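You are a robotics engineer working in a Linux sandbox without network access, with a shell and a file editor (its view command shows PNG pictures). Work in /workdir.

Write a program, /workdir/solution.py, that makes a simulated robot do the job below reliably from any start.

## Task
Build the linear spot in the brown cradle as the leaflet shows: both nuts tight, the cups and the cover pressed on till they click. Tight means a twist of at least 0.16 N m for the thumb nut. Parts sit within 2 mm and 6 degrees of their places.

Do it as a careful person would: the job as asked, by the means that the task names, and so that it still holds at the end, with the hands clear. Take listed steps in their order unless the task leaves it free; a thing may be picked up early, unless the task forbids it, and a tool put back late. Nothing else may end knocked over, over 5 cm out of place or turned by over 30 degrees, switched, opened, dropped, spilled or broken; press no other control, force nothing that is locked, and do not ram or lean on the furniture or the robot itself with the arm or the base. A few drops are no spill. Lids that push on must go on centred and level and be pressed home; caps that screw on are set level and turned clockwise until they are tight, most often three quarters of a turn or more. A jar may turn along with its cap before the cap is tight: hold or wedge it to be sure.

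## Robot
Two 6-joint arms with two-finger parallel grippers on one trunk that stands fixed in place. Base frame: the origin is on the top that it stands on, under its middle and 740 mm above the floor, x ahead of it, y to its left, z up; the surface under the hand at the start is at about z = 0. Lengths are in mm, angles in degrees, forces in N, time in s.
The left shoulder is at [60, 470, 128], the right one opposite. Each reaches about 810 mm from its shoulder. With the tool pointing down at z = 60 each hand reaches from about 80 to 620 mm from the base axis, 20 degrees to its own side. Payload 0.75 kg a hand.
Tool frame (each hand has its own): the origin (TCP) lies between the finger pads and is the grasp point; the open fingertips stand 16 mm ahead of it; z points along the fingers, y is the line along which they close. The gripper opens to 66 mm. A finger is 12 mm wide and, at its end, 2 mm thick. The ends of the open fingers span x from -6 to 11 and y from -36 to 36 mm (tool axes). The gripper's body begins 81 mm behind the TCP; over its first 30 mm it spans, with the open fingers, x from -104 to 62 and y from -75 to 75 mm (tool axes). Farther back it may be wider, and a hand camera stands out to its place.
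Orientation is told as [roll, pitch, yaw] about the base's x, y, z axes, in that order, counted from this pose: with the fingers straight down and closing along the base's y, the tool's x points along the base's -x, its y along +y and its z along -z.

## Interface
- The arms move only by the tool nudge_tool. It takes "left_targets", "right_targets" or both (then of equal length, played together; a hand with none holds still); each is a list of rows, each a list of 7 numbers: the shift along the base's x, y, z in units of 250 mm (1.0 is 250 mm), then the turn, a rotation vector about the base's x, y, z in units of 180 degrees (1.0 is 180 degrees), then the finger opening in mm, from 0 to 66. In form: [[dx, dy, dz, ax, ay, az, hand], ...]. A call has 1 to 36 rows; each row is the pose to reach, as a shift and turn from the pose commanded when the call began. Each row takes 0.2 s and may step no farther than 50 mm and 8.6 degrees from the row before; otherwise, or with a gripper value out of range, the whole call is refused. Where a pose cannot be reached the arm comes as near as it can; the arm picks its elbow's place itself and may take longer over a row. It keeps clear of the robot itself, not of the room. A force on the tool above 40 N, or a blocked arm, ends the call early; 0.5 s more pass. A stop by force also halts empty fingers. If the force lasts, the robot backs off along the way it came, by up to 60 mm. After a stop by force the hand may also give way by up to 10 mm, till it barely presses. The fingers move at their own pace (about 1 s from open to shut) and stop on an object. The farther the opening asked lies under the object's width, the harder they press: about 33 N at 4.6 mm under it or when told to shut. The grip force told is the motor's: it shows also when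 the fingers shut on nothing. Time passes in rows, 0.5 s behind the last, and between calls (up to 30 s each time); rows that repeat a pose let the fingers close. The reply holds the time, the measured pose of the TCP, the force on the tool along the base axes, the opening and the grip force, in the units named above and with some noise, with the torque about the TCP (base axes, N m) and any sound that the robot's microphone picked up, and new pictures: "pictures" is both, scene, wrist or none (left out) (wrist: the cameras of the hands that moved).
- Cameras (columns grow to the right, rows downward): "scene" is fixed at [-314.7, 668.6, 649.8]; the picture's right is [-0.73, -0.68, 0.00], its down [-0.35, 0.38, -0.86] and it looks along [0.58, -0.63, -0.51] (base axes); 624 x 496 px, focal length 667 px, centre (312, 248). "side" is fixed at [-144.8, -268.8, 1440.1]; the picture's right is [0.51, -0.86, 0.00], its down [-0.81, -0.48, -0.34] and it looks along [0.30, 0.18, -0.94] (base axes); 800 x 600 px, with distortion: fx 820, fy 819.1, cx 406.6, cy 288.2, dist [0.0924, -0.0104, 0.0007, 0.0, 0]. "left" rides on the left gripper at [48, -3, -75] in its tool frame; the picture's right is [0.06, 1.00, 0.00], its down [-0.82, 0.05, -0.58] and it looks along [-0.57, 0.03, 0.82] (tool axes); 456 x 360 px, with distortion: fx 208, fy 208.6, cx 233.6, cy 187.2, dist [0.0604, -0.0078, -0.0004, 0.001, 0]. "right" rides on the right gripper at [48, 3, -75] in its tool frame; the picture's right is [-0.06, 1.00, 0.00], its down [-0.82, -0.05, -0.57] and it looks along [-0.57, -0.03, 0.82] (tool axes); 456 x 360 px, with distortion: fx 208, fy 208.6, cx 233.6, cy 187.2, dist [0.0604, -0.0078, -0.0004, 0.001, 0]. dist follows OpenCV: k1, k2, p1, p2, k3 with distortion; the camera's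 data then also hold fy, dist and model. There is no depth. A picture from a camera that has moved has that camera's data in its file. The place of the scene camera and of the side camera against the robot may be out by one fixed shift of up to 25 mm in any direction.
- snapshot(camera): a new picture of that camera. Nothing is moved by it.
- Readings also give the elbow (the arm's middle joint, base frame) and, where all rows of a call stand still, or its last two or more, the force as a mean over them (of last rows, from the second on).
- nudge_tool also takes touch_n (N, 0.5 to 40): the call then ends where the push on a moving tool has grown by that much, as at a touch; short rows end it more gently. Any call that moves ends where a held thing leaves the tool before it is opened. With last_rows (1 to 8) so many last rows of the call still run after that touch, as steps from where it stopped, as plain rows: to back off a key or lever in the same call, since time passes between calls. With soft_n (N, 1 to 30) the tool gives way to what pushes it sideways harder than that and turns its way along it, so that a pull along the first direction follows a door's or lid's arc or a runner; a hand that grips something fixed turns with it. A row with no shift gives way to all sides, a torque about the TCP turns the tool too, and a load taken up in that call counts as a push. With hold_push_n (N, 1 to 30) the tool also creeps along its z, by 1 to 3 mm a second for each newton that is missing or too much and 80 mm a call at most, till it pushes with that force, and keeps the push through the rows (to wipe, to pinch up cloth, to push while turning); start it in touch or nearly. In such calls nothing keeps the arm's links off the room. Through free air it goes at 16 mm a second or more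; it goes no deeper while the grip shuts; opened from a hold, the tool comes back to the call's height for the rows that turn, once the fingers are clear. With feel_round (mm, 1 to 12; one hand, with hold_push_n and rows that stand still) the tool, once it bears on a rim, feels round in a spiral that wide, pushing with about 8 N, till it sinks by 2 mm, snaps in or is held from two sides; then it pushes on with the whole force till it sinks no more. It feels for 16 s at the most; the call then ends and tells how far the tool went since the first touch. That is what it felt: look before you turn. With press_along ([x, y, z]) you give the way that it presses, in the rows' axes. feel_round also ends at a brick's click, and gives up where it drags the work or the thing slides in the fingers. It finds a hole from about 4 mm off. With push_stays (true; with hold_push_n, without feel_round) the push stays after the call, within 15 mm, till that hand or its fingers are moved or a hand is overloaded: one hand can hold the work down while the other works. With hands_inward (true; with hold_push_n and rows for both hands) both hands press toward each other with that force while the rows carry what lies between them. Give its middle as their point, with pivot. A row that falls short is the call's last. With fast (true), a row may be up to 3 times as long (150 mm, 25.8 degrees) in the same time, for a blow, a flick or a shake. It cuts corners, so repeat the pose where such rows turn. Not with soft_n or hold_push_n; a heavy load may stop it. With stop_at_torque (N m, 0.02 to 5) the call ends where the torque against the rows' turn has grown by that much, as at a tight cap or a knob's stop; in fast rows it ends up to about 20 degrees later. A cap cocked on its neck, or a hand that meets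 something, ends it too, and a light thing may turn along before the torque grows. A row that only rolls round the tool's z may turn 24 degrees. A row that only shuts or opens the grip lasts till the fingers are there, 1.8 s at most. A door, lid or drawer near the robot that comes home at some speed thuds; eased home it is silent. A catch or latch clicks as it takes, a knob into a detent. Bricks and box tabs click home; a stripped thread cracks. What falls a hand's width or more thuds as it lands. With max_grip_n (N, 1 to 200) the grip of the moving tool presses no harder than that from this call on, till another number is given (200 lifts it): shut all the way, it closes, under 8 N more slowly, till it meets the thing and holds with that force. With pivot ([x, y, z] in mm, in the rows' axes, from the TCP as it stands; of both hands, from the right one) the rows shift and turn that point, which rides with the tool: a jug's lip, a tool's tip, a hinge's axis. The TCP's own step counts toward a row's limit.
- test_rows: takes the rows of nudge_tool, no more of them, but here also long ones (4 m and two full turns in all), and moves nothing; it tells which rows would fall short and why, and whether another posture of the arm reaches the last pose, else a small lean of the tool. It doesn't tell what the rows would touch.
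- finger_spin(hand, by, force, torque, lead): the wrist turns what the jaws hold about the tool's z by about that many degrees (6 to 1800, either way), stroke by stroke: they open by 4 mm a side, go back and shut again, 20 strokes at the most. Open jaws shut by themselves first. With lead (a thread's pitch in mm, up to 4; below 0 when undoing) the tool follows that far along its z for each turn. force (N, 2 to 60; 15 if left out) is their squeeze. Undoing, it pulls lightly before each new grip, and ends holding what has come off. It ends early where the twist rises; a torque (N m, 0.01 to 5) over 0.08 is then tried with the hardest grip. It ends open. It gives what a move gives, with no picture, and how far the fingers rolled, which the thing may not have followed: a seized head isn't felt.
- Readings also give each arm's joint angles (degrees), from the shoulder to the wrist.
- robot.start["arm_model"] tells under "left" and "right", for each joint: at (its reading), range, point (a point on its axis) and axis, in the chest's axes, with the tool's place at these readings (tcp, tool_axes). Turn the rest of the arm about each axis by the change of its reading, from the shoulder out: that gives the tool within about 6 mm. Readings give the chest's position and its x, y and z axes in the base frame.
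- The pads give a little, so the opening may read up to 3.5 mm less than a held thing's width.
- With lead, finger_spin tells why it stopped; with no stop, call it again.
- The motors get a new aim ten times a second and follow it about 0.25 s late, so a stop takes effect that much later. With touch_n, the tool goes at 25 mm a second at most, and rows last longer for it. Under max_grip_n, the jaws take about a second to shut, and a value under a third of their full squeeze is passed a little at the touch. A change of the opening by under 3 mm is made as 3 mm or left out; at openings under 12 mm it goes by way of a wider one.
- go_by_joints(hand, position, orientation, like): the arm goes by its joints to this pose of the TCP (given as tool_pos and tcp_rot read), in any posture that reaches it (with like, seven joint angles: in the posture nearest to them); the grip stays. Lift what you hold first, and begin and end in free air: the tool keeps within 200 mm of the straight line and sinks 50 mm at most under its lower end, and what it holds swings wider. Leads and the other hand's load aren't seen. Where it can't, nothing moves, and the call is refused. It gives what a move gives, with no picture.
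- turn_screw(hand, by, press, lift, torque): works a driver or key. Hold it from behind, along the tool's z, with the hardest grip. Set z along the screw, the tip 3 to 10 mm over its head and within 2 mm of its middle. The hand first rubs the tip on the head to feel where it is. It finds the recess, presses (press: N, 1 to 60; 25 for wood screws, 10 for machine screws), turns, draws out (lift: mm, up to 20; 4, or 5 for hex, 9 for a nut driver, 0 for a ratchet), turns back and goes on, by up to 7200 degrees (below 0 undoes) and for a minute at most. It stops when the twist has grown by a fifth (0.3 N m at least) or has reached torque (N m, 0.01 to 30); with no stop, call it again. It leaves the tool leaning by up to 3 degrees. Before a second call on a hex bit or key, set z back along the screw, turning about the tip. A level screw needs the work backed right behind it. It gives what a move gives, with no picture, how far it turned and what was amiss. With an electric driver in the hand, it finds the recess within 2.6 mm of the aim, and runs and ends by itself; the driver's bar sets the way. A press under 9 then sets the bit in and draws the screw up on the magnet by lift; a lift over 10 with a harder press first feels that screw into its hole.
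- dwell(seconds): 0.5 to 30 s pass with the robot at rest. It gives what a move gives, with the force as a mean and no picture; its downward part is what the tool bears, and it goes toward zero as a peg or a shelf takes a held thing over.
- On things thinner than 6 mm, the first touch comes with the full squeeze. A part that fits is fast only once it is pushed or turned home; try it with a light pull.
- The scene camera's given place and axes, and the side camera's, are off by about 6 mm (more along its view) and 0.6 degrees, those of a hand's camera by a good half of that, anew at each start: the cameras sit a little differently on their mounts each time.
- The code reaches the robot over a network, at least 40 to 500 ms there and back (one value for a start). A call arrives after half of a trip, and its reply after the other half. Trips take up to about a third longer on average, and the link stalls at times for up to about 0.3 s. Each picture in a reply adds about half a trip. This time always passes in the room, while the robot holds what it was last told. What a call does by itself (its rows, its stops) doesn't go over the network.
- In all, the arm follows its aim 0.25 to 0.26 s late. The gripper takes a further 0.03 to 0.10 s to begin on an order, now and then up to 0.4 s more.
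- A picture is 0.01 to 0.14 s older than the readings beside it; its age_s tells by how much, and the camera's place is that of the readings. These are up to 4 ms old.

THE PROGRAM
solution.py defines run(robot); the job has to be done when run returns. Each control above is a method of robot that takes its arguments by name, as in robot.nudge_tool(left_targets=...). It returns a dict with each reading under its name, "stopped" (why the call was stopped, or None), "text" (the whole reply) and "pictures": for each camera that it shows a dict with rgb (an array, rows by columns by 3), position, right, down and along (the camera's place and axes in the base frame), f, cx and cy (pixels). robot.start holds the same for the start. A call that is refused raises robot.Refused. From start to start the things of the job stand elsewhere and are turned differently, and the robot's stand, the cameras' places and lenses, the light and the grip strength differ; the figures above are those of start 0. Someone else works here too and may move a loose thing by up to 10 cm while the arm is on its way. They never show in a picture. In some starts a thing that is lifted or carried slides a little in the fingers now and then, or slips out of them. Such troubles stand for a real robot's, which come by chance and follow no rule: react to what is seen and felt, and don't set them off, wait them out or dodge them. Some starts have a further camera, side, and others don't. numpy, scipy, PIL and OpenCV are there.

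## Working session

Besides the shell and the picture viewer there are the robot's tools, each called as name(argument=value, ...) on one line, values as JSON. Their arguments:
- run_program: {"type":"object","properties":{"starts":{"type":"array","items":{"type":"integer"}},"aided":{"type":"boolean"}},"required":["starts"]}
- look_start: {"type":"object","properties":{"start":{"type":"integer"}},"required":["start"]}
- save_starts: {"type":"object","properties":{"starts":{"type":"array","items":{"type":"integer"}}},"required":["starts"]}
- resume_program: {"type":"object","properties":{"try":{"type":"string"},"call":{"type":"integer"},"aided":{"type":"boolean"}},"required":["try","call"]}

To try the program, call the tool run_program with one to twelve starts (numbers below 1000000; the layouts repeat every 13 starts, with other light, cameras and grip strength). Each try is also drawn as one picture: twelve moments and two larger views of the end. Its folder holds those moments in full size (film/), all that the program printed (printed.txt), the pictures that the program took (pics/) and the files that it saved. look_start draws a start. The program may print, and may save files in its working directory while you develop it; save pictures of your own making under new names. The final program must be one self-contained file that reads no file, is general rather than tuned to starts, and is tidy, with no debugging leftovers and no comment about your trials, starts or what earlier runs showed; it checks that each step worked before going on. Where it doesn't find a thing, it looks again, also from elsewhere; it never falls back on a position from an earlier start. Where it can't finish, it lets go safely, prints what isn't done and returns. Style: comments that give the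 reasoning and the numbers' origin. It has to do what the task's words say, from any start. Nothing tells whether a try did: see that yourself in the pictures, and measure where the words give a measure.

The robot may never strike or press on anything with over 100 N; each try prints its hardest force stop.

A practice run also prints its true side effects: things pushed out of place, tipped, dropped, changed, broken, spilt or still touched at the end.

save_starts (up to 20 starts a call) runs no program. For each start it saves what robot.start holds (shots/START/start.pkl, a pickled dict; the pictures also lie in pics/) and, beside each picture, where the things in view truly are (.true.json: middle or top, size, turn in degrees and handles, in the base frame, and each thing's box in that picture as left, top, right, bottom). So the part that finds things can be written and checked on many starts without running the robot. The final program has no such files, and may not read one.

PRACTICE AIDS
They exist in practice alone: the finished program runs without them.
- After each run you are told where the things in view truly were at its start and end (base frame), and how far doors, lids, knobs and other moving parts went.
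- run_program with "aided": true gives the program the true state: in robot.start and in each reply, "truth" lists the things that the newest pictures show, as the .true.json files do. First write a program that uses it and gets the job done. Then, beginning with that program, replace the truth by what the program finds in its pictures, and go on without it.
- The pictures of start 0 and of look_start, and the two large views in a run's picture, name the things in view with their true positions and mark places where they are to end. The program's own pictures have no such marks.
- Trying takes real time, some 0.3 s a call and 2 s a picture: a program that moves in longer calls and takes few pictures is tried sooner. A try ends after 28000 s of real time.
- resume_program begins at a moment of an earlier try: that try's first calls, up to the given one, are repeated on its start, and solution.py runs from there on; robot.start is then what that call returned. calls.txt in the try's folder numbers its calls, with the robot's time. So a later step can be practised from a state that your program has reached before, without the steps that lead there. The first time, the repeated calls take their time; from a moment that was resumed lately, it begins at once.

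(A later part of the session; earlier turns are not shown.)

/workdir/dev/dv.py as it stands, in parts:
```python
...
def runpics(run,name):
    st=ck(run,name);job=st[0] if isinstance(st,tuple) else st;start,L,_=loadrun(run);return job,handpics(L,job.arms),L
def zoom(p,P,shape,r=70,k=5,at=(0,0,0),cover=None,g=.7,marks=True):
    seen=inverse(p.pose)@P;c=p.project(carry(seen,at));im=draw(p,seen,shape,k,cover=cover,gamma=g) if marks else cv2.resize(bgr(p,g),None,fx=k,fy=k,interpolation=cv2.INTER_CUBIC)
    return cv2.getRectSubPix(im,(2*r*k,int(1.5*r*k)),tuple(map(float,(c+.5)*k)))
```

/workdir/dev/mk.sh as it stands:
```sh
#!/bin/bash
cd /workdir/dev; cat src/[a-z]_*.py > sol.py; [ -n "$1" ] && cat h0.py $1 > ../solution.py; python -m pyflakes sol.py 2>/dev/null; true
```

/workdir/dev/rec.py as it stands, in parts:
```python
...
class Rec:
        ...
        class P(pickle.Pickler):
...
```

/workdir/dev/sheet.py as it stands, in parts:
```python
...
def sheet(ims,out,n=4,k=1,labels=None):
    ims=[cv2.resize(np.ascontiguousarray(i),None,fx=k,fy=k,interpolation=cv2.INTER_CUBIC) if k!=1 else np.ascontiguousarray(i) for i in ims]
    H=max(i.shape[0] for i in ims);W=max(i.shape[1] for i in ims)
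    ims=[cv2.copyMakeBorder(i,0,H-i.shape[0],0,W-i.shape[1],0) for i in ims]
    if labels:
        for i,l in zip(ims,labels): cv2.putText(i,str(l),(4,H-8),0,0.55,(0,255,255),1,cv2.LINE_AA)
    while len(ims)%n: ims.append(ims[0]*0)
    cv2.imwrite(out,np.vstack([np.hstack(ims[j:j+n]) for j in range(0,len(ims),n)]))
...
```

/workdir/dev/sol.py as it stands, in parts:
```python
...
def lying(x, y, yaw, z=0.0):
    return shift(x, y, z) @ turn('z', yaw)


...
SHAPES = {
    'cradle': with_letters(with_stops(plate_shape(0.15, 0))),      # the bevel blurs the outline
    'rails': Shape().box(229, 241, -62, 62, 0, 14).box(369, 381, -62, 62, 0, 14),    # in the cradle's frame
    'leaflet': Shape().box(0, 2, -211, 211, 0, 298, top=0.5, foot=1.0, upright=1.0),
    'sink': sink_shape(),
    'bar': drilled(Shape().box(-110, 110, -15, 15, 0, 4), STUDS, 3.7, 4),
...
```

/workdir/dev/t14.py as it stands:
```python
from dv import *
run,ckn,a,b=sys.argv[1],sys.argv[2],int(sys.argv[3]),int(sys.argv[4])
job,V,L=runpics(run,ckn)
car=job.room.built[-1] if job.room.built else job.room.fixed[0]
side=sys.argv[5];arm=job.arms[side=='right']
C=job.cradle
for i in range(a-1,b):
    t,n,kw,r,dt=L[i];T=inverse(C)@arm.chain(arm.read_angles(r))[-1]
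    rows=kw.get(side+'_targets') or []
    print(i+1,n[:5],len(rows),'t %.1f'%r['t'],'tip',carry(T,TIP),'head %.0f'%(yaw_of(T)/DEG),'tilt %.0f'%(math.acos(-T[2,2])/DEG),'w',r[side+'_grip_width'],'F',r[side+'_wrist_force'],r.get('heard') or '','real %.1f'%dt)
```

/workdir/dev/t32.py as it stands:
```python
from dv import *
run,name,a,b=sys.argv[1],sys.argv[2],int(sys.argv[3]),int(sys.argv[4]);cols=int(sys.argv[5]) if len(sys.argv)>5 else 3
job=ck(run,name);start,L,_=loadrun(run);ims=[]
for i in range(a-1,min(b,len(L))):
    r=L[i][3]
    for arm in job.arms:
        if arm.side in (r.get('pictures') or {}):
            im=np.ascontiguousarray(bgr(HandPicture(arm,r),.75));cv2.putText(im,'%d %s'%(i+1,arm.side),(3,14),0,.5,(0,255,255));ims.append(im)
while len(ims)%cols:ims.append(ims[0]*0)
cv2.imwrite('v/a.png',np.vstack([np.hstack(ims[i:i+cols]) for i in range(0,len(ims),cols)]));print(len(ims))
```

View /workdir/dev/v/a.png

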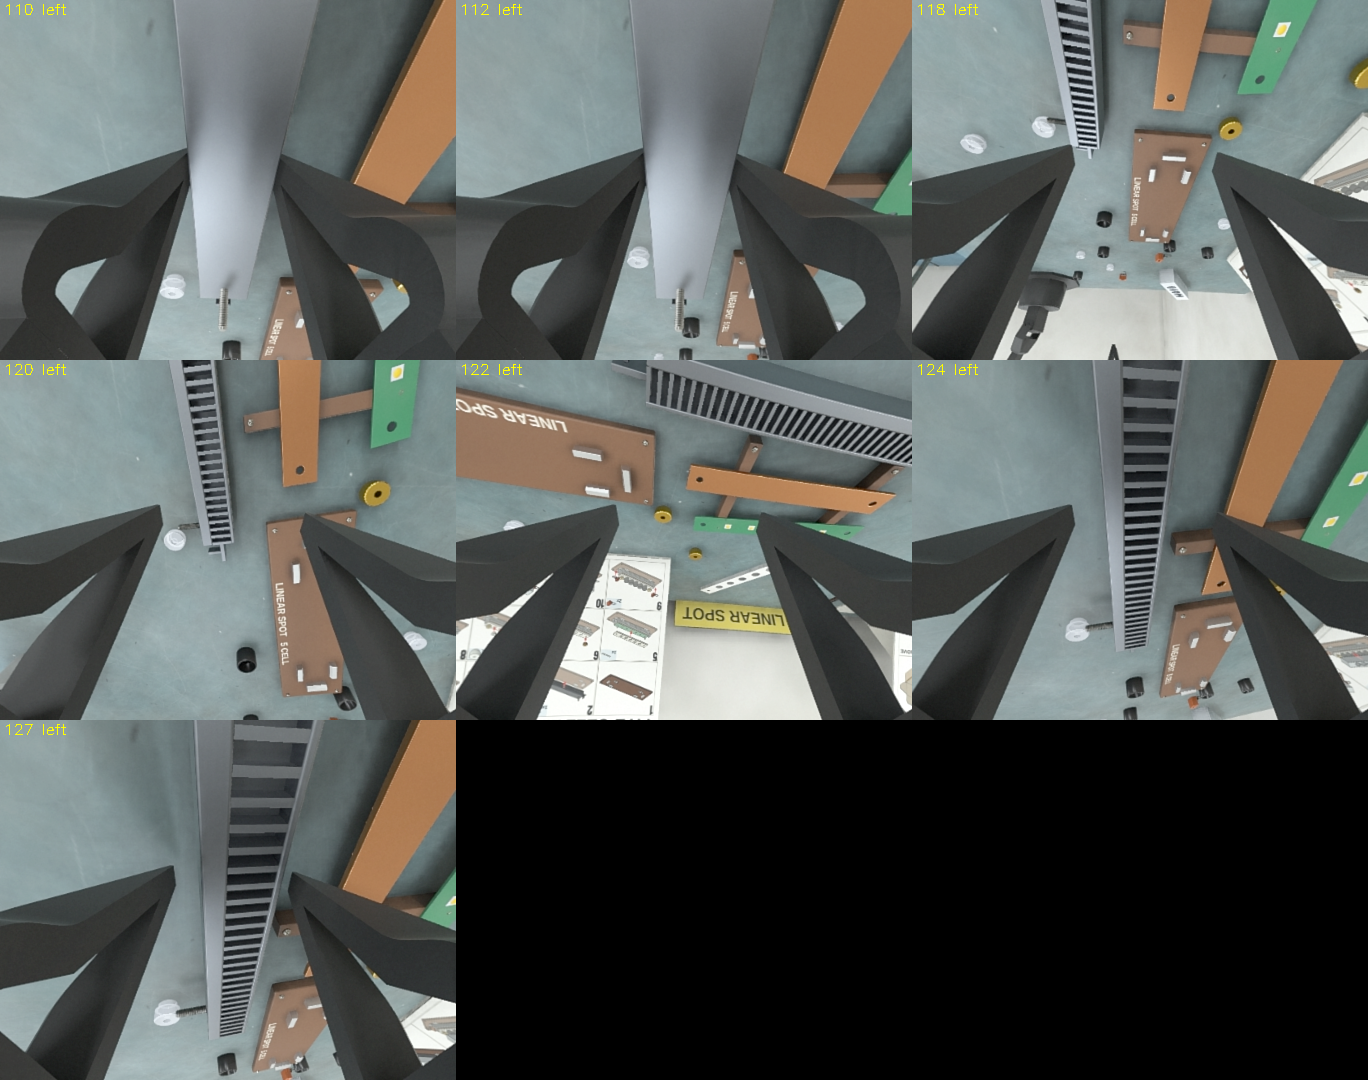

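```bash
cd /workdir/dev; sed -n '/^STRIP/,$p' ../runs/046_start54/out.txt | grep -v "^  File\|^    [a-z]*\.\|Traceback\|  #\|real" | cut -c1-150 | head -28; python t14.py 046_start54 216 200 216 left; python t14.py 046_start54 216 220 229 left;  python t14.py 046_start54 216 250 259 left; python t32.py 046_start54 216 198 232 3
```

```text
STRIP 199 469 left True 15.0 [528.37 171.76   0.92] [378.76 -62.41  44.  ] tilt 29 3.5
  refit strip [ 0.07  0.05 -0.1  -0.03 -0.25  0.07] 0.72 44
  refit strip [-0.05 -0.31 -0.14 -0.02 -0.19 -0.17] 0.76 48
  at grasp [-1.06  0.55 -1.19  0.14  0.67  0.29]
STOP 213 strip stopped in row 3 (left hand): the held thing left the tool; the commanded pose is now the measured one
TROUBLE 213 stopped in row 3 (left hand): the held thing left the tool; the commanded pose is now the measured one
CHECKPOINT 216 216
STRIP 216 509 left True 16.2 [528.1  171.75   0.69] [378.76 -62.41  44.  ] tilt 21 3.5
  refit strip [-0.01 -3.54 -0.17 -0.01 -0.12 -0.01] 0.69 46
  refit strip [ 0.25 -0.32 -0.08 -0.02 -0.09 -0.17] 0.72 47
  at grasp [-0.63  0.24 -1.21  0.35  0.08  0.26]
STOP 229 strip stopped in row 3 (left hand): the held thing left the tool; the commanded pose is now the measured one
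TROUBLE 229 stopped in row 3 (left hand): the held thing left the tool; the commanded pose is now the measured one
CHECKPOINT 232 232
STRIP 232 542 left True 13.6 [524.23 171.62   0.59] [378.76 -62.41  44.  ] tilt 29 3.5
  refit strip [-0.41 -0.56 -0.14  0.01  0.19 -0.99] 0.24 47
TROUBLE 234 the strip is not where it was
CHECKPOINT 236 236
  found [(0.94, array([513.13, 172.33,   1.1 ]))] near [524.23 171.62   0.  ]
STRIP 242 566 left True 8.5 [513.13 172.33   1.1 ] [378.76 -62.41  44.  ] tilt 29 9.0
  refit strip [ 2.95  0.06 -0.36 -0.03  0.18  0.08] 0.71 44
  refit strip [ 0.02  0.15 -0.13  0.   -0.21 -0.05] 0.6 46
  at grasp [-1.15 -0.04 -1.54  0.34  0.05  0.36]
  in hand [-0.06  2.56 -0.05  0.    0.15 -0.44] 0.52 45 28.6
STOP 259 strip stopped in row 1 (left hand): the held thing left the tool; the commanded pose is now the measured one
    try:advance(self,kind)
        ~~~~~~~^^^^^^^^^^^
    ~~~~~~~~~^^^^^^^^^^^^^^^^^
200 nudge 0 t 478.4 tip [-0.86 -0.14 73.61] head 2 tilt 27 w 65.5 F [-0.5, -0.3, -0.1]  real 4.4
201 nudge 15 t 482.1 tip [ 234.47 -149.75   32.86] head -0 tilt 29 w 59.6 F [1.2, -0.7, -1.0]  real 1.8
202 nudge 1 t 482.9 tip [ 234.56 -149.09   32.64] head -0 tilt 29 w 59.6 F [-0.5, 1.4, -0.2]  real 0.8
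203 nudge 1 t 484.3 tip [ 234.57 -149.18   32.73] head -0 tilt 29 w 37.4 F [-0.3, -0.9, -0.4]  real 0.7
204 nudge 6 t 486.3 tip [ 233.49 -149.9     8.44] head -0 tilt 29 w 37.4 F [3.8, -1.1, -0.4]  real 1.1
205 nudge 1 t 487.1 tip [ 233.6  -149.77    8.43] head -0 tilt 29 w 37.4 F [3.1, -2.2, -0.6]  real 0.8
206 nudge 13 t 490.5 tip [ 234.3  -148.66    7.69] head -0 tilt 29 w 37.4 F [-3.1, 0.7, 0.8]  real 2.0
207 nudge 13 t 493.8 tip [ 234.61 -148.34    4.08] head 0 tilt 29 w 37.6 F [-5.4, 2.9, 0.5]  real 1.9
208 nudge 13 t 497.1 tip [ 233.87 -149.75    3.95] head 0 tilt 29 w 37.4 F [-2.8, 1.0, 2.7]  real 2.4
209 nudge 13 t 500.4 tip [ 233.96 -149.66    3.91] head -0 tilt 29 w 37.6 F [-3.9, 0.5, 4.7]  real 2.0
210 nudge 3 t 501.6 tip [ 234.3  -149.19    3.96] head -0 tilt 29 w 37.6 F [0.4, -1.5, 0.0]  real 0.8
211 nudge 3 t 502.9 tip [ 234.43 -149.16    3.83] head -0 tilt 29 w 37.6 F [-2.9, 0.0, 6.0]  real 0.9
212 nudge 1 t 503.9 tip [ 235.58 -150.27    3.55] head -1 tilt 28 w 28.6 F [4.2, -1.2, 6.8]  real 1.3
213 nudge 3 t 505.0 tip [ 235.67 -151.07    5.36] head -1 tilt 28 w 0.0 F [-1.2, 0.5, 0.2]  real 1.4
214 nudge 1 t 505.8 tip [ 235.67 -151.59    5.37] head -1 tilt 28 w 7.9 F [2.3, -1.0, -0.1]  real 0.4
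215 nudge 7 t 507.9 tip [ 232.73 -155.88   48.24] head -1 tilt 29 w 7.9 F [0.3, 1.2, -0.6]  real 1.0
216 go_by 0 t 508.7 tip [ 232.74 -155.76   48.35] head -1 tilt 29 w 7.9 F [0.2, 0.0, -0.6]  real 0.4
220 nudge 6 t 519.7 tip [ 234.41 -146.66    8.85] head -1 tilt 22 w 37.3 F [1.2, -0.1, -0.3]  real 1.1
221 nudge 1 t 520.6 tip [ 234.4  -146.65    8.86] head -1 tilt 22 w 37.3 F [1.4, -0.7, 0.1]  real 0.9
222 nudge 13 t 524.0 tip [ 233.96 -145.96    7.42] head -0 tilt 22 w 37.3 F [0.4, -0.8, 1.0]  real 1.7
223 nudge 13 t 527.2 tip [ 235.15 -145.28    3.16] head -1 tilt 21 w 37.1 F [-1.0, 1.8, 3.5]  real 1.7
224 nudge 13 t 530.5 tip [ 234.14 -144.95    3.18] head -0 tilt 22 w 37.3 F [-0.8, 1.2, 4.0]  real 2.0
225 nudge 13 t 533.7 tip [ 234.21 -144.9     3.22] head -1 tilt 22 w 37.3 F [-4.1, 2.6, 3.7]  real 2.1
226 nudge 3 t 535.0 tip [ 234.25 -144.91    3.2 ] head -1 tilt 22 w 37.3 F [3.3, -1.7, 2.6]  real 0.8
227 nudge 3 t 536.2 tip [ 234.33 -144.89    3.06] head -1 tilt 22 w 37.3 F [-1.1, 0.0, 8.2]  real 0.7
228 nudge 1 t 537.2 tip [ 235.18 -146.21    2.99] head -1 tilt 21 w 28.6 F [1.2, 0.5, 6.5]  real 1.2
229 nudge 3 t 538.1 tip [ 236.09 -147.92    4.37] head -1 tilt 21 w 0.0 F [0.7, -1.1, 0.2]  real 1.2
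250 nudge 13 t 590.5 tip [ 231.76 -134.71    7.38] head -1 tilt 29 w 47.7 F [-1.5, 0.2, 0.0]  real 1.8
251 nudge 13 t 593.8 tip [ 231.99 -134.46    4.18] head -1 tilt 29 w 47.7 F [0.0, 1.2, 1.6]  real 1.9
252 nudge 13 t 597.0 tip [ 231.68 -135.02    4.06] head -1 tilt 29 w 47.7 F [0.0, 0.8, 3.8]  real 1.9
253 nudge 13 t 600.3 tip [ 231.73 -135.      4.12] head -1 tilt 29 w 47.9 F [-2.3, 0.5, 3.8]  real 2.0
254 nudge 3 t 601.5 tip [ 231.89 -134.04    4.22] head -1 tilt 29 w 47.9 F [-0.3, -0.1, 0.5]  real 0.9
255 nudge 3 t 602.9 tip [ 231.87 -133.59    4.17] head -2 tilt 29 w 47.5 F [-0.2, -1.3, 7.8]  real 0.8
256 nudge 1 t 604.1 tip [ 234.08 -136.77    3.47] head -2 tilt 28 w 28.6 F [2.8, -1.9, 6.1]  real 1.5
257 nudge 3 t 605.3 tip [ 234.07 -136.69    3.46] head -2 tilt 28 w 28.6 F [-0.3, 0.3, 0.4]  real 2.4
258 nudge 1 t 606.2 tip [ 234.07 -136.69    3.56] head -2 tilt 28 w 28.6 F [-0.8, 1.7, 1.8]  real 1.8
259 nudge 7 t 606.8 tip [ 234.52 -136.97    5.72] head -2 tilt 28 w 0.0 F [-1.8, 0.7, -0.3]  real 0.6
6
```

View /workdir/dev/v/a.png

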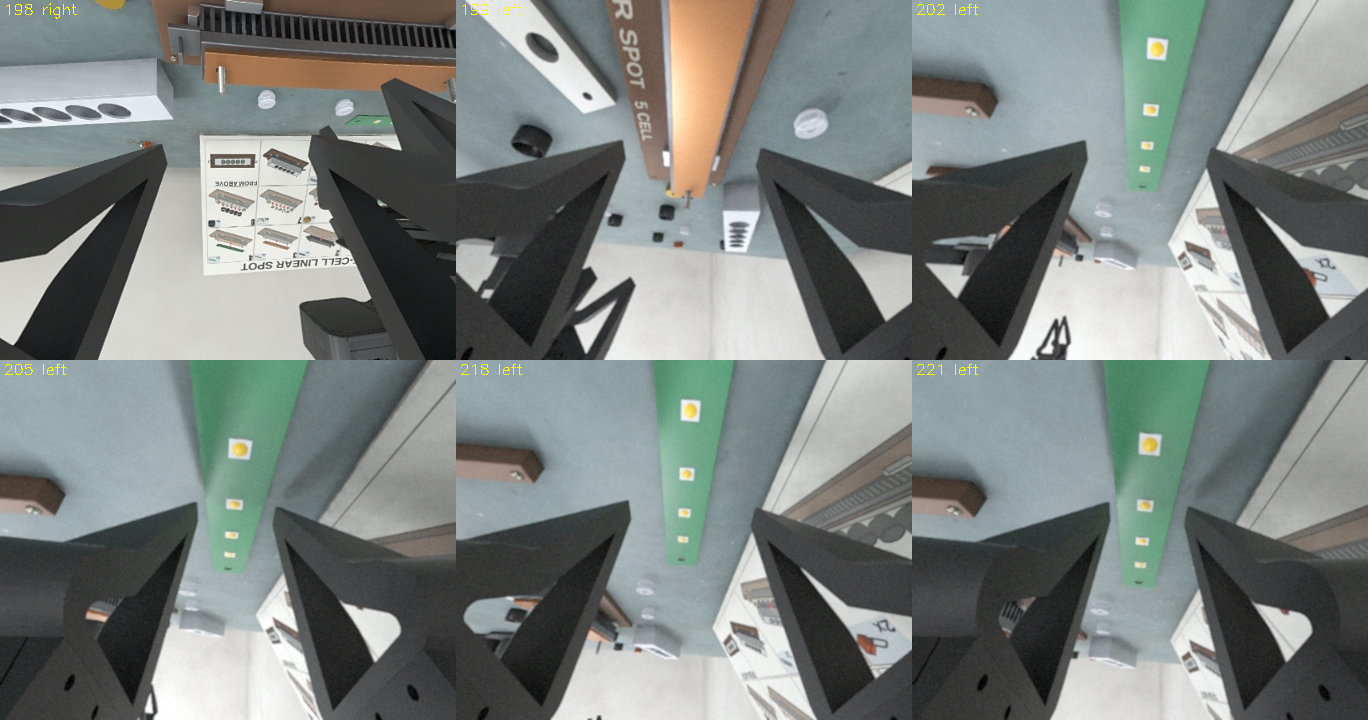

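```bash
cd /workdir/dev; cat y4.py y5.py | cut -c1-170 | head -50; ls -d ../runs/042*; grep -h "^STRIP" ../runs/04[0-6]_start{2,15,28,41}/out.txt 2>/dev/null; tail -30 ../runs/042*/out.txt | cut -c1-140 | grep -v "refit\|aligned" | tail -24
```

```text
def run(robot):
  R,job=restore(robot,'040_start28','200')
  for t in job.room.things():t.shape=SHAPES[t.kind]
  arm=job.arms[0];thing=[t for t in job.room.loose if t.kind=='strip'][0]
  try:
    for tilt,push,roll in((5,4,0),(5,9,0),(13,9,0),(21,9,0),(21,9,1.5),(21,9,-1.5),(29,9,0),(21,14,0),(5,9,1.5),(5,9,-1.5)):
      def tool():
        P=levelled(thing.pose,0.0)
        if P[1,0]>0:P=P@turn('z',math.pi)
        return P@shift(-30,0,.07*abs(tilt-5))@hand_pose((0,0,0),0,tilt*DEG,roll*DEG)@shift(-TIP)
      job.travel(arm,shift(0,0,30)@tool(),60)
      p=arm.look();fit=best_fit([(p,p.pose)],thing.shape,[thing.pose@shift(0,y) for y in(0,-13,13,-7,7,-17,17)],spread((2,2,.5),(.5,.5,3)),good=.9);thing.pose=fit.pose
      print('strip',fit.pose[:3,3],round(fit.score,2),round(yaw_of(fit.pose)/DEG,1))
      arm.grip(38);arm.go(shift(0,0,6)@tool(),step=10);arm.settle(tool(),TIP,1.0,2*DEG)
      arm.lower(tool(),TIP,-1.5,2.0);arm.relax(push);g0=gap_of(arm.tool,tool());z0=carry(arm.tool,TIP)[2]
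      w=arm.grip(0);print('TRY',R.n,tilt,push,roll,'width',w,'gap',g0,'z',round(z0,2),round(carry(arm.tool,TIP)[2],2),gap_of(arm.tool,tool())[:3],R.log[-1][3]['left_wrist
      arm.relax()
      if w>20:
        arm.rise(12);print('   lifted',arm.width);arm.look();arm.lower(tool(),TIP,-1,2.0,0);arm.relax()
        arm.grip(38)
      arm.rise()
  except Exception:print(traceback.format_exc())
  R.save()
import sol
def run(robot):
  R,job=restore(robot,'040_start31','739')
  STEPS['cup']=STEPS['cup']._replace(let_go=62.8)
  look=Arm.look
  def lk(arm):
    p=look(arm);T=R.log[-1][3].get('truth') or []
    T=T['things'] if isinstance(T,dict) else T
    print('    truth',R.n,' '.join('%s(%d %d %d y%d)'%(t['name'][-4:],*t['centre'],t['yaw']) for t in sorted(T,key=lambda t:(t['name'],t['centre'][1])) if t['centre'][2]>
    return p
  Arm.look=lk
  def thread(self,arm,goal,lookers):
    gate=levelled(goal,62.6);self.line_up(arm,gate,lookers);self.lower_part(arm,gate,62.8,2.0);return True
  Job.thread=thread
  drive(R,job,False,'cup')
../runs/042_start28
STRIP 200 460 left True 15.1 [528.33 171.97   0.9 ] [378.72 -62.61  44.  ] tilt 21 3.5
STRIP 224 522 left True 7.8 [515.26 172.3    1.09] [378.72 -62.61  44.  ] tilt 29 9.0
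STRIP 237 553 left True 7.8 [515.01 172.42   1.82] [378.72 -62.61  44.  ] tilt 29 9.0
STRIP 262 614 left True 5.8 [502.99 171.66   0.62] [378.72 -62.61  44.  ] tilt 29 9.0
STRIP 197 461 left True 13.3 [528.59 171.85   1.02] [379.32 -62.27  44.  ] tilt 29 3.5
STRIP 222 524 left True 7.7 [517.67 171.89   0.78] [379.32 -62.27  44.  ] tilt 29 6.0
STRIP 244 578 left True 5.3 [508.46 172.04   1.1 ] [379.32 -62.27  44.  ] tilt 29 9.0
strip [531.06 171.47   0.48] 0.77 88.3
TRY 263 13 9 0 width 28.9 gap [-0.1  -0.02 -0.29 -0.02 -0.18 -0.1 ] z 0.87 1.23 [ 0.38 -0.69 -0.77] [2.4, -1.7, 5.9]
   lifted 28.9
strip [530.76 171.24   0.41] 0.75 88.3
TRY 293 21 9 0 width 28.9 gap [-0.7  -0.01 -0.58  0.2   0.09  0.01] z 1.9 1.83 [ 0.07  0.06 -0.82] [1.1, -0.6, 7.3]
   lifted 28.9
strip [532.94 169.16   0.34] 0.79 88.7
TRY 317 21 9 1.5 width 28.6 gap [-1.    0.39 -1.17  0.11 -0.29 -0.2 ] z 2.6 2.15 [-0.9  -3.29 -0.86] [-0.2, -0.5, 10.6]
   lifted 28.6
strip [530.43 170.25   0.31] 0.75 89.3
TRY 337 21 9 -1.5 width 28.6 gap [-0.21 -0.53 -1.5   0.57 -0.08  0.44] z 2.62 2.5 [ 0.88  0.35 -1.85] [-0.4, -0.9, 5.7]
   lifted 28.6
strip [530.61 167.81   0.29] 0.69 89.1
TRY 367 29 9 0 width 28.9 gap [-0.91  0.24 -0.93  0.33 -0.46  0.15] z 2.98 2.91 [ 0.3   0.11 -1.56] [2.6, -0.9, 10.1]
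   lifted 28.9
strip [530.58 166.66   0.19] 0.82 89.4
TRY 394 21 14 0 width 28.9 gap [-0.83 -0.09 -0.62  0.37  0.01  0.26] z 1.99 1.94 [ 0.63 -0.36 -1.15] [0.3, -2.6, 9.6]
   lifted 28.9
strip [531.4  165.75   0.13] 0.78 90.0
TRY 421 5 9 1.5 width 28.9 gap [-0.78  0.07 -0.44  0.43 -0.27 -0.06] z 0.5 0.2 [-0.64 -2.95 -0.22] [2.4, -2.8, 8.7]
   lifted 28.9
strip [532.05 166.34   0.04] 0.79 90.4
TRY 451 5 9 -1.5 width 28.9 gap [-0.76  0.71 -0.69  0.08 -0.02  0.11] z 0.74 0.53 [-0.42  1.39 -0.54] [1.8, -0.8, 5.4]
   lifted 28.9
```

```bash
cd /workdir/dev; awk '/^NUT/{n++} n>=2' ../runs/046_start59/out.txt | grep -v "^  File\|^    [a-z]*\.\|Traceback\|  #\|real\|aligned" | cut -c1-130 | head -75
```

```text
NUT 446 1109 left True 5.2 [224.43 -65.23   0.27] [378.81 136.7   53.6 ] tilt 0 9.0
  refit nut [-0.12 -0.09 -0.14  0.   -0.02 -0.01] 0.95 39
  refit nut [ 0.36 -0.12 -0.14  0.03  0.07 -0.  ] 0.95 42
  at grasp [ 0.18  2.18 -0.58 -1.05  0.35  0.07]
  in hand [-0.07  2.22 -0.31 -0.3   0.13  0.01] 0.99 35 21.1
  in hand [ 0.11  0.02 -0.16 -0.08  0.35 -0.  ] 1.0 35 21.1
STOP 466 nut stopped in row 5 (left hand): the held thing left the tool; the commanded pose is now the measured one
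TROUBLE 466 stopped in row 5 (left hand): the held thing left the tool; the commanded pose is now the measured one
CHECKPOINT 469 469
  found [(0.89, array([207.21, -68.5 ,  -1.13]))] near [282.22 -11.51   0.  ]
NUT 476 1185 left True 4.8 [207.21 -68.5   -1.13] [378.81 136.7   53.6 ] tilt 0 9.0
  refit nut [-0.4  -0.16 -0.04  0.01  0.   -0.  ] 0.97 39
  refit nut [ 0.01  0.06  0.09  0.    0.12 -0.  ] 0.89 43
  at grasp [ 0.59 -0.04 -2.74 -0.43 -0.07 -0.03]
  in hand [-0.01 -0.07  0.06 -0.08  0.13  0.  ] 0.75 34 21.6
  in hand [-0.29 -0.02  0.37  0.    0.3  -0.  ] 0.67 34 21.4
  in hand [-0.37 -0.15 -0.05  0.14  1.14  0.  ] 0.75 36 21.1
  measured [-0.51  0.51  0.06  0.18  0.18 -0.  ] 0.67 off [ 1.27 -0.11  6.42  0.22  0.05  0.04]
  settled 497 [ 0.02  0.6  -0.06]
  measured [ 0.71 -0.28 -0.62 -0.32 -1.64  0.  ] 0.68 off [ 1.97 -0.35  5.8  -0.11 -1.59  0.05]
  settled 499 [0.06 0.06 0.15]
  lowered to 59.0 503 [-0.81  0.11 -4.34 -0.28 -0.17 -0.19] [1.1, -1.3, -0.4]
  lowered to 56.6 507 [-0.29  0.09  1.64 -0.42 -0.06  0.05] [0.1, -0.2, -0.6]
   stroke 0.06 [ 0.38  0.35 24.14]
   regrip 511 [ 0.59 -0.42  1.45]
   stroke 0.06 [ 0.62 -0.19 24.78]
   regrip 516 [ 0.21 -0.18  2.24]
   stroke 0.07 [ 0.62 -0.48 25.55]
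   regrip 521 [ 0.4  -1.08  2.76]
   stroke 0.07 [ 0.39 -0.58 26.06]
   regrip 533 [ 0.39 -0.89 -0.99]
   stroke 0.05 [ 0.18 -0.69 21.99]
   regrip 538 [-0.12 -0.6  -0.69]
   stroke 0.05 [ 0.    0.08 22.53]
   regrip 543 [ 0.02  0.08 -0.21]
   stroke 0.05 [ 0.85 -0.28 23.14]
   regrip 548 [ 1.11 -0.93  0.39]
   stroke 0.06 [ 0.99  0.23 23.49]
   regrip 553 [1.52 0.01 1.05]
   stroke 0.03 [ 0.76 -0.6  24.23]
   regrip 558 [ 0.87 -1.26  1.51]
   stroke -0.03 [ 1.2  -0.48 24.55]
   regrip 563 [ 1.36 -0.77  1.81]
   stroke 0.03 [ 0.7  -0.31 25.07]
   regrip 568 [ 0.89 -0.67  1.64]
   stroke 0.03 [ 0.68 -0.19 25.4 ]
   regrip 573 [ 1.18 -0.67  2.19]
   stroke 0.05 [ 0.77 -0.37 25.5 ]
   regrip 578 [ 0.42 -0.33  2.91]
   stroke 0.04 [ 0.51 -0.63 26.21]
   regrip 589 [-0.3  -0.65  0.42]
   stroke 0.02 [-0.53  0.37 23.92]
   regrip 594 [-1.06  1.06  0.81]
   stroke 0.06 [-0.09 -0.69 24.7 ]
   regrip 599 [-0.25 -1.12  1.81]
   stroke 0.02 [ 0.49 -0.08 24.8 ]
   regrip 604 [ 0.21 -0.1   1.5 ]
   stroke 0.07 [ 0.08 -0.   25.15]
   regrip 609 [-0.45  0.05  2.54]
TROUBLE 610 the nut does not get tight
CHECKPOINT 612 612
  seat nut 614 [ 0.27 -0.4   1.    0.44  0.06  0.01] 0.99 39
   regrip 625 [-0.28 -0.45  0.73]
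   stroke 0.01 [ 0.34 -0.88 24.56]
   regrip 630 [ 1.4 -1.3  1.8]
   stroke 0.0 [ 1.53 -0.09 25.79]
   regrip 635 [ 1.93 -0.19  2.87]
   stroke 0.04 [ 0.3   0.18 26.73]
   regrip 647 [-0.91 -0.01 -0.96]
   stroke 0.03 [-0.21  0.26 22.22]
   regrip 652 [-0.94  0.16 -0.55]
   stroke 0.04 [-0.5   0.83 22.64]
   regrip 657 [-0.22  0.64 -1.06]
   stroke 0.05 [ 0.07  0.17 24.03]
   regrip 662 [ 0.34 -1.01  1.3 ]
```

```bash
cd /workdir/dev; cat > t33.py <<'E'
from dv import *
job,V,L=runpics('046_start59','469');P={p.call:p for p in V};print([c for c in P if 445<c<500])
A=lying(224.43,-65.23,0);B=lying(207.21,-68.5,0);ims=[]
for c in [c for c in P if 447<c<457][:2]:ims.append(zoom(P[c],A,SHAPES['nut'],32,5,(0,0,7),marks=False))
for c in [c for c in P if 470<c<484][:6]:ims.append(zoom(P[c],B,SHAPES['nut'],32,5,(0,0,7),marks=False))
sheet(ims,'v/a.png',4)
E
python t33.py; python t14.py 046_start59 469 462 467 left; awk '/^STOP 472/{n++} n>=1' ../runs/046_start63/out.txt | grep -v "^  File\|^    [a-z]*\.\|Traceback\|  #\|real\|aligned\|regrip" | cut -c1-130 | head -50
```

```text
[446, 449, 452, 463, 465, 472, 474, 476, 479, 482, 491, 493, 495, 497, 498]
462 nudge 1 t 1151.8 tip [-101.25  157.25    3.27] head 85 tilt 1 w 21.1 F [0.2, -2.8, -0.6]  real 0.8
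463 nudge 1 t 1152.7 tip [-101.17  157.25    3.27] head 85 tilt 1 w 21.1 F [0.4, -3.0, -0.3]  real 0.9
464 nudge 7 t 1154.9 tip [-101.4   158.29   33.15] head 85 tilt 2 w 21.1 F [2.0, -3.3, -0.4]  real 1.7
465 nudge 1 t 1155.7 tip [-101.32  157.95   33.24] head 85 tilt 2 w 21.1 F [1.3, -2.1, 0.3]  real 0.9
466 nudge 14 t 1158.0 tip [-48.92  99.54  61.03] head 69 tilt 1 w 0.0 F [-0.1, -0.2, 0.0]  real 1.4
467 nudge 1 t 1159.1 tip [-47.83  99.48  61.33] head 69 tilt 2 w 8.0 F [-2.4, 4.3, -1.4]  real 0.4
STOP 472 nut stopped in row 6 (left hand): the held thing left the tool; the commanded pose is now the measured one
TROUBLE 472 stopped in row 6 (left hand): the held thing left the tool; the commanded pose is now the measured one
CHECKPOINT 475 475
  found [(0.9, array([147.42, 334.85,   0.22]))] near [145.87 334.55   0.  ]
NUT 481 1271 left False 4.8 [147.42 334.85   0.22] [205.  15.   0.] tilt 11 9.0
  refit nut [-0.12 -0.24 -0.08 -0.02  0.01  0.  ] 0.93 26
  refit nut [-0.1  -0.14  0.18 -0.24  0.01 -0.  ] 0.9 39
  at grasp [-0.04 -0.13  0.37  0.59  0.98  0.04]
  in hand [ 0.16 -0.59  0.14  0.1   0.09  0.  ] 0.92 26 21.2
  in hand [-0.15 -0.1   0.42 -0.24  0.09  0.  ] 1.0 27 21.2
  in hand [-0.08 -0.05  0.69  0.24 -0.48 -0.01] 0.97 24 21.2
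  lowered to -1.5 509 [ 0.35  0.7   1.47  0.55 -0.24 -0.07] [-0.8, 2.4, 2.7]
CHECKPOINT 512 512
NUT 512 1341 right True 3.5 [205.35  15.7    0.  ] [ 328.18 -106.     53.6 ] tilt 0 9.0
  refit nut [ 0.41 -0.54  0.02  0.07  0.02 -0.  ] 0.98 39
  refit nut [ 0.07 -0.12  0.05 -0.02  0.02  0.  ] 0.87 42
  at grasp [-0.78  0.27  0.39  0.23 -0.21 -0.11]
  in hand [ 0.35  1.83  0.15  0.26  0.1  -0.  ] 0.98 32 21.2
  in hand [-0.06  0.    0.33  0.05 -0.4  -0.  ] 0.98 32 21.2
  in hand [-0.16  0.17  0.04  0.49  0.57  0.  ] 0.94 34 21.2
  measured [-0.28 -0.05  0.07  0.25  0.04  0.  ] 0.84 off [-0.02 -1.98  7.34  0.47 -0.09 -0.46]
  settled 536 [-0.29  0.36  0.08]
  measured [-0.11  0.06 -0.07  0.02 -0.03  0.  ] 0.91 off [ 0.68 -0.5   7.58  0.8  -0.29 -0.05]
  settled 542 [-0.04  0.2  -0.08]
  lowered to 59.0 549 [-0.15  0.4  -3.51  0.93  1.02  0.08] [1.2, 1.6, -1.1]
  lowered to 56.6 553 [0.23 0.4  6.86 0.85 0.9  0.01] [-0.5, -0.5, 1.3]
   stroke 0.06 [ 0.7  -0.14 24.98]
   stroke 0.06 [ 0.61 -1.03 22.79]
   stroke 0.04 [ 0.78 -0.6  26.6 ]
   stroke 0.06 [ 0.28 -0.94 23.1 ]
   stroke 0.04 [ 0.1   0.26 23.52]
   stroke 0.05 [ 0.19  0.21 23.99]
   stroke 0.05 [ 0.18  0.24 24.73]
   stroke 0.06 [ 0.15 -0.14 25.18]
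   stroke 0.03 [ 0.2 -1.  23.6]
TROUBLE 620 the nut is not between the fingers
CHECKPOINT 622 622
  seat nut 624 [-0.52 -0.06  1.44  0.33  0.58 -0.  ] 0.96 39
STOP 637 nut stopped in row 16 (right hand): the torque grew by the amount asked; the commanded pose is now the measured one
   torques [0.18, 0.19, 0.23, 0.21, 0.25, 0.14, 0.19, 0.15]
  seat nut 665 [-0.66  0.34  1.06 -0.87 -0.13  0.  ] 1.0 38
  sink at [ -0.26  -0.37 179.98]
CHECKPOINT 665 665
LENS 665 1771 right True 4.0 [ 308.23 -303.9    -0.18] [328.03 -40.86  47.6 ] tilt 3 9.0
  refit lens [-0.18  0.01  0.01  0.03 -0.02 -0.02] 1.0 27
  refit lens [-0.01  0.08  0.01 -0.   -0.   -0.  ] 1.0 28
  at grasp [-0.08  0.03 -0.47  0.45  0.35 -0.19]
  in hand [ 0.02 -0.79  0.02  0.05  0.02 -0.  ] 1.0 16 19.3
  in hand [-0.01 -0.06 -0.02  0.07  0.02 -0.  ] 1.0 16 19.3
  in hand [ 0.04 -0.02 -0.02 -0.05  0.1  -0.  ] 1.0 16 19.3
```

View /workdir/dev/v/a.png

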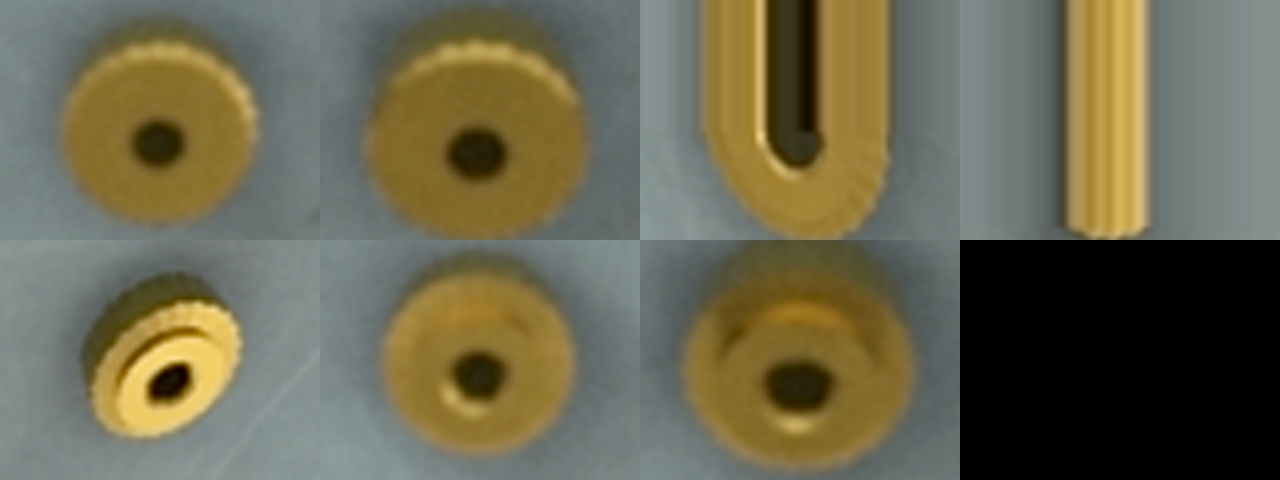

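```bash
cd /workdir/dev; awk '/^CUP/{n++} n>=2' ../runs/046_start60/out.txt | grep -v "^  File\|^    [a-z]*\.\|Traceback\|real\|aligned\|refit" | cut -c1-140 | head -62;  grep "seat lens" ../runs/046_start60/out.txt
```

```text
CUP 789 1986 right True 1.4 [ 122.79 -291.01    0.02] [382.23 -18.76  53.6 ] tilt 13 9.0
  at grasp [-0.   -0.5   0.35 -0.68 -0.3   0.28]
  in hand [ 0.07 -0.35 -0.02  0.3   0.25  0.  ] 0.98 43 27.1
  in hand [-0.06 -0.02  0.16  0.03 -0.33 -0.  ] 0.92 42 27.1
  in hand [-0.26  0.01  0.5  -0.2  -0.43 -0.  ] 0.98 42 27.1
  measured [-1.13 -0.19  0.14  0.07 -0.06  0.  ] 0.96 off [-2.46 -1.03  6.12 -0.05  0.19 -0.1 ]
  settled 813 [ 0.47  0.17 -0.  ]
  measured [-0.06 -0.17 -0.04 -0.01  0.05  0.  ] 0.99 off [ 0.31  0.05  6.31 -0.15  0.03 -0.04]
  settled 814 [ 0.32  0.27 -0.  ]
  lowered to 62.8 817 [ 0.43 -0.07  0.9  -0.1   0.49  0.04] [-0.1, -0.4, -0.2]
  seat cup 822 [-0.31  0.45  1.84 -0.06 -0.27  0.02] 0.92 59
  touch right 7.798018573292495 [-0.8  -0.55  7.89 -0.15  1.24 -0.06] 9.9 3.0048386178855684
  pushed 12 [-0.01 -0.02  0.03] 9.9 [3.1, 3.2, 12.5]
  pushed 15 [ 0.1   0.03 -0.06] 9.9 [2.1, 2.6, 13.8]
  pushed 18 [ 0.07  0.08 -0.26] 9.9 [2.0, 2.3, 17.5]
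  pushed 21 [-0.11 -0.33 -0.29] 9.9 [-2.0, -2.3, 17.0]
  # 844 {'heard': 'snap'}
  pushed 24 [ 0.07 -0.28 -1.22] 9.9 [0.0, -1.1, 20.1]
  seat cup 849 [-0.44 -0.04  1.02 -0.09 -0.07 -0.  ] 0.87 59
  sink at [  -0.1    -0.25 -179.87]
CHECKPOINT 849 849
CUP 849 2130 right True 1.4 [ 319.13 -293.2     0.22] [382.31  13.81  53.6 ] tilt 21 9.0
  at grasp [ 0.07 -1.25 -0.69  0.96  0.8  -0.01]
  in hand [ 0.75 -1.59  0.78  0.05 -0.04 -0.  ] 0.99 39 26.1
  in hand [ 0.09 -0.01 -0.03 -0.01 -0.13 -0.  ] 1.0 39 26.1
  in hand [ 0.08  0.06 -0.09  0.09 -0.15  0.  ] 0.99 39 26.1
  measured [-0.08  0.11 -0.17  0.08 -0.18  0.  ] 0.97 off [ 1.24 -0.9   6.63 -0.11 -0.33  0.12]
  settled 867 [-0.76 -0.43 -0.15]
  measured [-0.07  0.   -0.06  0.01 -0.03  0.  ] 0.97 off [ 1.26 -0.87  6.67 -0.1  -0.37  0.13]
  settled 870 [ 0.    0.06 -0.05]
  lowered to 62.8 877 [ 0.68 -0.05  5.63  0.17  0.33 -0.07] [3.3, 1.8, 4.2]
  lowered to 62.8 886 [-1.98  0.53 -0.24  0.74  1.21 -0.1 ] [2.8, 3.1, 5.0]
  seat cup 891 [-2.94 -0.91  2.23 -0.95 -0.37  0.01] 0.86 54
  seat cup 893 [ 0.05  0.79 -1.02 -0.41  1.26 -0.02] 0.46 41
  seat cup 896 [-1.28 -0.27 -0.64  0.62  2.04  0.02] 0.41 47
TROUBLE 896 the cup is not seated
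CHECKPOINT 896 896
CUP 896 2254 left True 0.8 [382.47  10.73  55.83] [381.84  45.8   53.6 ] tilt 13 9.0
TROUBLE 901 the cup is not where it was
CHECKPOINT 903 903
CUP 903 2268 right True 1.4 [ 354.86 -369.82    0.12] [382.31  13.81  53.6 ] tilt 21 9.0
  at grasp [ 0.49  0.8   1.01 -0.47  1.15 -0.03]
  in hand [ 1.    1.74  0.64  0.16 -0.02 -0.01] 0.98 40 27.1
  in hand [ 0.16  0.01  0.07  0.08 -0.46  0.  ] 1.0 42 27.1
  in hand [ 0.13  0.09 -0.09  0.14 -0.17 -0.  ] 0.98 42 27.1
  measured [ 0.11  0.11 -0.32  0.07  1.39 -0.  ] 0.95 off [ 4.55  0.72 17.3  -0.26  0.09  0.02]
  settled 925 [-0.5  -0.4   0.13]
  measured [-0.16 -0.22 -0.09 -0.03  0.07  0.  ] 0.95 off [ 1.74 -1.21 18.51 -0.46 -0.32 -0.16]
  settled 927 [-0.38  0.22  0.02]
  lowered to 62.8 933 [ 1.55  0.09 16.37 -0.63  0.48  0.02] [2.9, 3.7, 5.4]
  lowered to 62.8 937 [ 1.23 -0.18 16.09 -0.85  0.55  0.07] [3.7, 6.0, 4.7]
  in hand [-0.2   0.09  0.27 -0.07  0.57 -0.  ] 0.96 39 27.1
  measured [-0.16  0.11 -0.04 -0.01  0.01  0.  ] 0.96 off [ 3.63  0.4  14.98 -0.35 -1.17  0.05]
  settled 948 [ 0.84 -0.28 -0.17]
  measured [-0.02  0.02  0.06  0.03 -0.07  0.  ] 0.96 off [ 1.13  0.29 16.01 -1.39 -0.17  0.15]
  settled 957 [ 0.55 -0.48  0.02]
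  lowered to 62.8 962 [ 1.78 -0.   15.62 -2.56  0.27  0.08] [2.4, 8.1, 4.7]
  lowered to 62.8 965 [-0.09 -0.3  15.66 -2.83  0.64  0.08] [2.2, 6.0, 5.4]
  in hand [ 0.11 -0.16  0.21 -0.02 -0.51  0.  ] 0.86 40 27.1
  measured [-0.05  0.27  0.01 -0.01 -0.19  0.  ] 0.96 off [ 1.45  0.58 11.32 -0.14 -0.76  0.13]
  settled 970 [-0.39  0.11  0.08]
  measured [-0.09  0.2  -0.08 -0.02 -0.04  0.  ] 0.95 off [ 0.93 -0.65 11.39 -0.48 -0.61 -0.11]
  seat lens 595 [-0.69 -0.49  0.35  0.18 -0.06  0.  ] 1.0 22
  seat lens 631 [-0.45 -0.54  0.41 -0.03 -0.12  0.01] 1.0 22
  seat lens 662 [-0.25 -0.09  0.37  0.03  0.02 -0.  ] 1.0 15
  seat lens 696 [-0.05  0.57  0.49 -0.12 -0.05 -0.  ] 0.97 15
  seat lens 728 [-0.76  0.43  0.1   0.06 -0.1   0.01] 1.0 22
```

```bash
cd /workdir/dev; python t14.py 046_start60 849 868 891 right; cat > t33.py <<'E'
from dv import *
job,V,L=runpics('046_start60','849');P={p.call:p for p in V};cs=[c for c in P if 847<c<903];print(cs)
A=lying(382.31,13.81,0,53.6);ims=[]
for c in (849,866,869,891,893,896):
    c=min(cs,key=lambda k:abs(k-c));im=zoom(P[c],A,SHAPES['cup'],72,3,(0,0,7),marks=False);cv2.putText(im,str(c),(3,14),0,.5,(0,255,255));ims.append(im)
sheet(ims,'v/a.png',3)
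for t in job.room.built:print(t.kind,t.pose[:3,3])
E
python t33.py
```

```text
868 nudge 1 t 2169.6 tip [-31.92  -1.33  77.76] head 165 tilt 20 w 26.1 F [-0.4, -0.6, -0.1]  real 2.3
869 nudge 13 t 2173.1 tip [-31.97  -0.37  77.47] head 165 tilt 20 w 26.1 F [2.1, 2.4, -0.6]  real 5.7
870 nudge 13 t 2176.4 tip [-32.42  -0.58  77.44] head 165 tilt 20 w 26.1 F [2.6, 3.3, 1.8]  real 6.2
871 nudge 13 t 2179.7 tip [-32.32   0.02  77.33] head 165 tilt 20 w 26.1 F [-1.6, -1.7, 2.0]  real 6.9
872 nudge 13 t 2183.1 tip [-31.62  -0.59  77.39] head 165 tilt 20 w 26.1 F [-3.0, -3.2, 3.7]  real 12.0
873 nudge 13 t 2186.4 tip [-31.28  -0.95  77.55] head 165 tilt 20 w 26.1 F [-2.8, -2.9, 5.2]  real 13.1
874 nudge 13 t 2189.7 tip [-30.51  -1.17  77.24] head 165 tilt 20 w 26.1 F [-1.4, -0.6, 6.8]  real 8.0
875 nudge 13 t 2193.1 tip [-30.58  -1.36  77.12] head 165 tilt 20 w 26.1 F [0.2, 0.2, 8.0]  real 9.3
876 nudge 13 t 2196.4 tip [-31.83  -0.93  76.87] head 165 tilt 20 w 26.1 F [0.1, 0.7, 8.0]  real 9.7
877 nudge 3 t 2197.7 tip [-32.17  -0.47  76.74] head 165 tilt 19 w 26.1 F [3.3, 1.8, 4.2]  real 3.6
878 nudge 13 t 2201.1 tip [-32.42  -0.29  76.79] head 165 tilt 19 w 26.1 F [-0.9, -1.6, 5.5]  real 10.1
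879 nudge 13 t 2204.4 tip [-32.28  -0.39  76.66] head 165 tilt 19 w 26.1 F [-1.4, -1.9, 5.8]  real 10.5
880 nudge 13 t 2207.7 tip [-32.1   -0.91  76.27] head 165 tilt 19 w 26.1 F [0.2, 0.8, 9.3]  real 9.2
881 nudge 13 t 2211.1 tip [-32.16  -1.54  75.55] head 165 tilt 19 w 26.1 F [-0.6, 0.3, 8.5]  real 8.5
882 nudge 13 t 2214.4 tip [-33.32  -1.15  74.21] head 165 tilt 19 w 26.4 F [1.0, 0.5, 8.3]  real 9.7
883 nudge 13 t 2217.7 tip [-32.39  -1.38  73.62] head 165 tilt 19 w 26.4 F [1.3, 1.2, 9.1]  real 10.8
884 nudge 13 t 2221.1 tip [-32.85  -1.06  72.56] head 165 tilt 19 w 26.4 F [0.5, 0.7, 7.8]  real 10.0
885 nudge 13 t 2224.4 tip [-33.68   0.04  70.71] head 165 tilt 19 w 26.1 F [-1.2, -2.2, 6.8]  real 9.3
886 nudge 3 t 2225.8 tip [-34.49   0.66  70.88] head 165 tilt 19 w 26.1 F [2.8, 3.1, 5.0]  real 3.6
887 nudge 3 t 2227.1 tip [-34.93   1.1   71.6 ] head 165 tilt 18 w 26.1 F [-2.7, -3.9, -1.2]  real 2.8
888 nudge 1 t 2229.1 tip [-33.86   0.53  72.11] head 165 tilt 19 w 34.3 F [0.7, 1.3, 0.5]  real 2.1
889 nudge 7 t 2231.2 tip [-33.24  -0.44 100.32] head 165 tilt 19 w 34.3 F [2.2, 2.0, -0.1]  real 1.1
890 nudge 1 t 2232.5 tip [-34.06   0.19 100.28] head 165 tilt 18 w 66.0 F [0.5, 0.3, -0.4]  real 0.8
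891 nudge 1 t 2233.4 tip [-34.06   0.19 100.37] head 165 tilt 18 w 66.0 F [0.5, 1.1, -0.3]  real 0.8
[849, 851, 854, 861, 863, 865, 867, 868, 891, 893, 896, 898, 901]
sink [381.73  45.54  10.  ]
bar [382.04  47.03  40.  ]
strip [381.71  45.29  44.  ]
carrier [381.84  45.8   45.6 ]
nut [380.27 144.24  53.6 ]
nut [382.79 -52.6   53.6 ]
lens [381.27  78.64  47.6 ]
lens [380.65 110.45  47.6 ]
lens [383.03 -18.1   47.6 ]
lens [382.51  13.28  47.6 ]
lens [382.26  46.57  47.6 ]
cup [380.57 110.47  53.6 ]
cup [382.6  -18.59  53.6 ]
```

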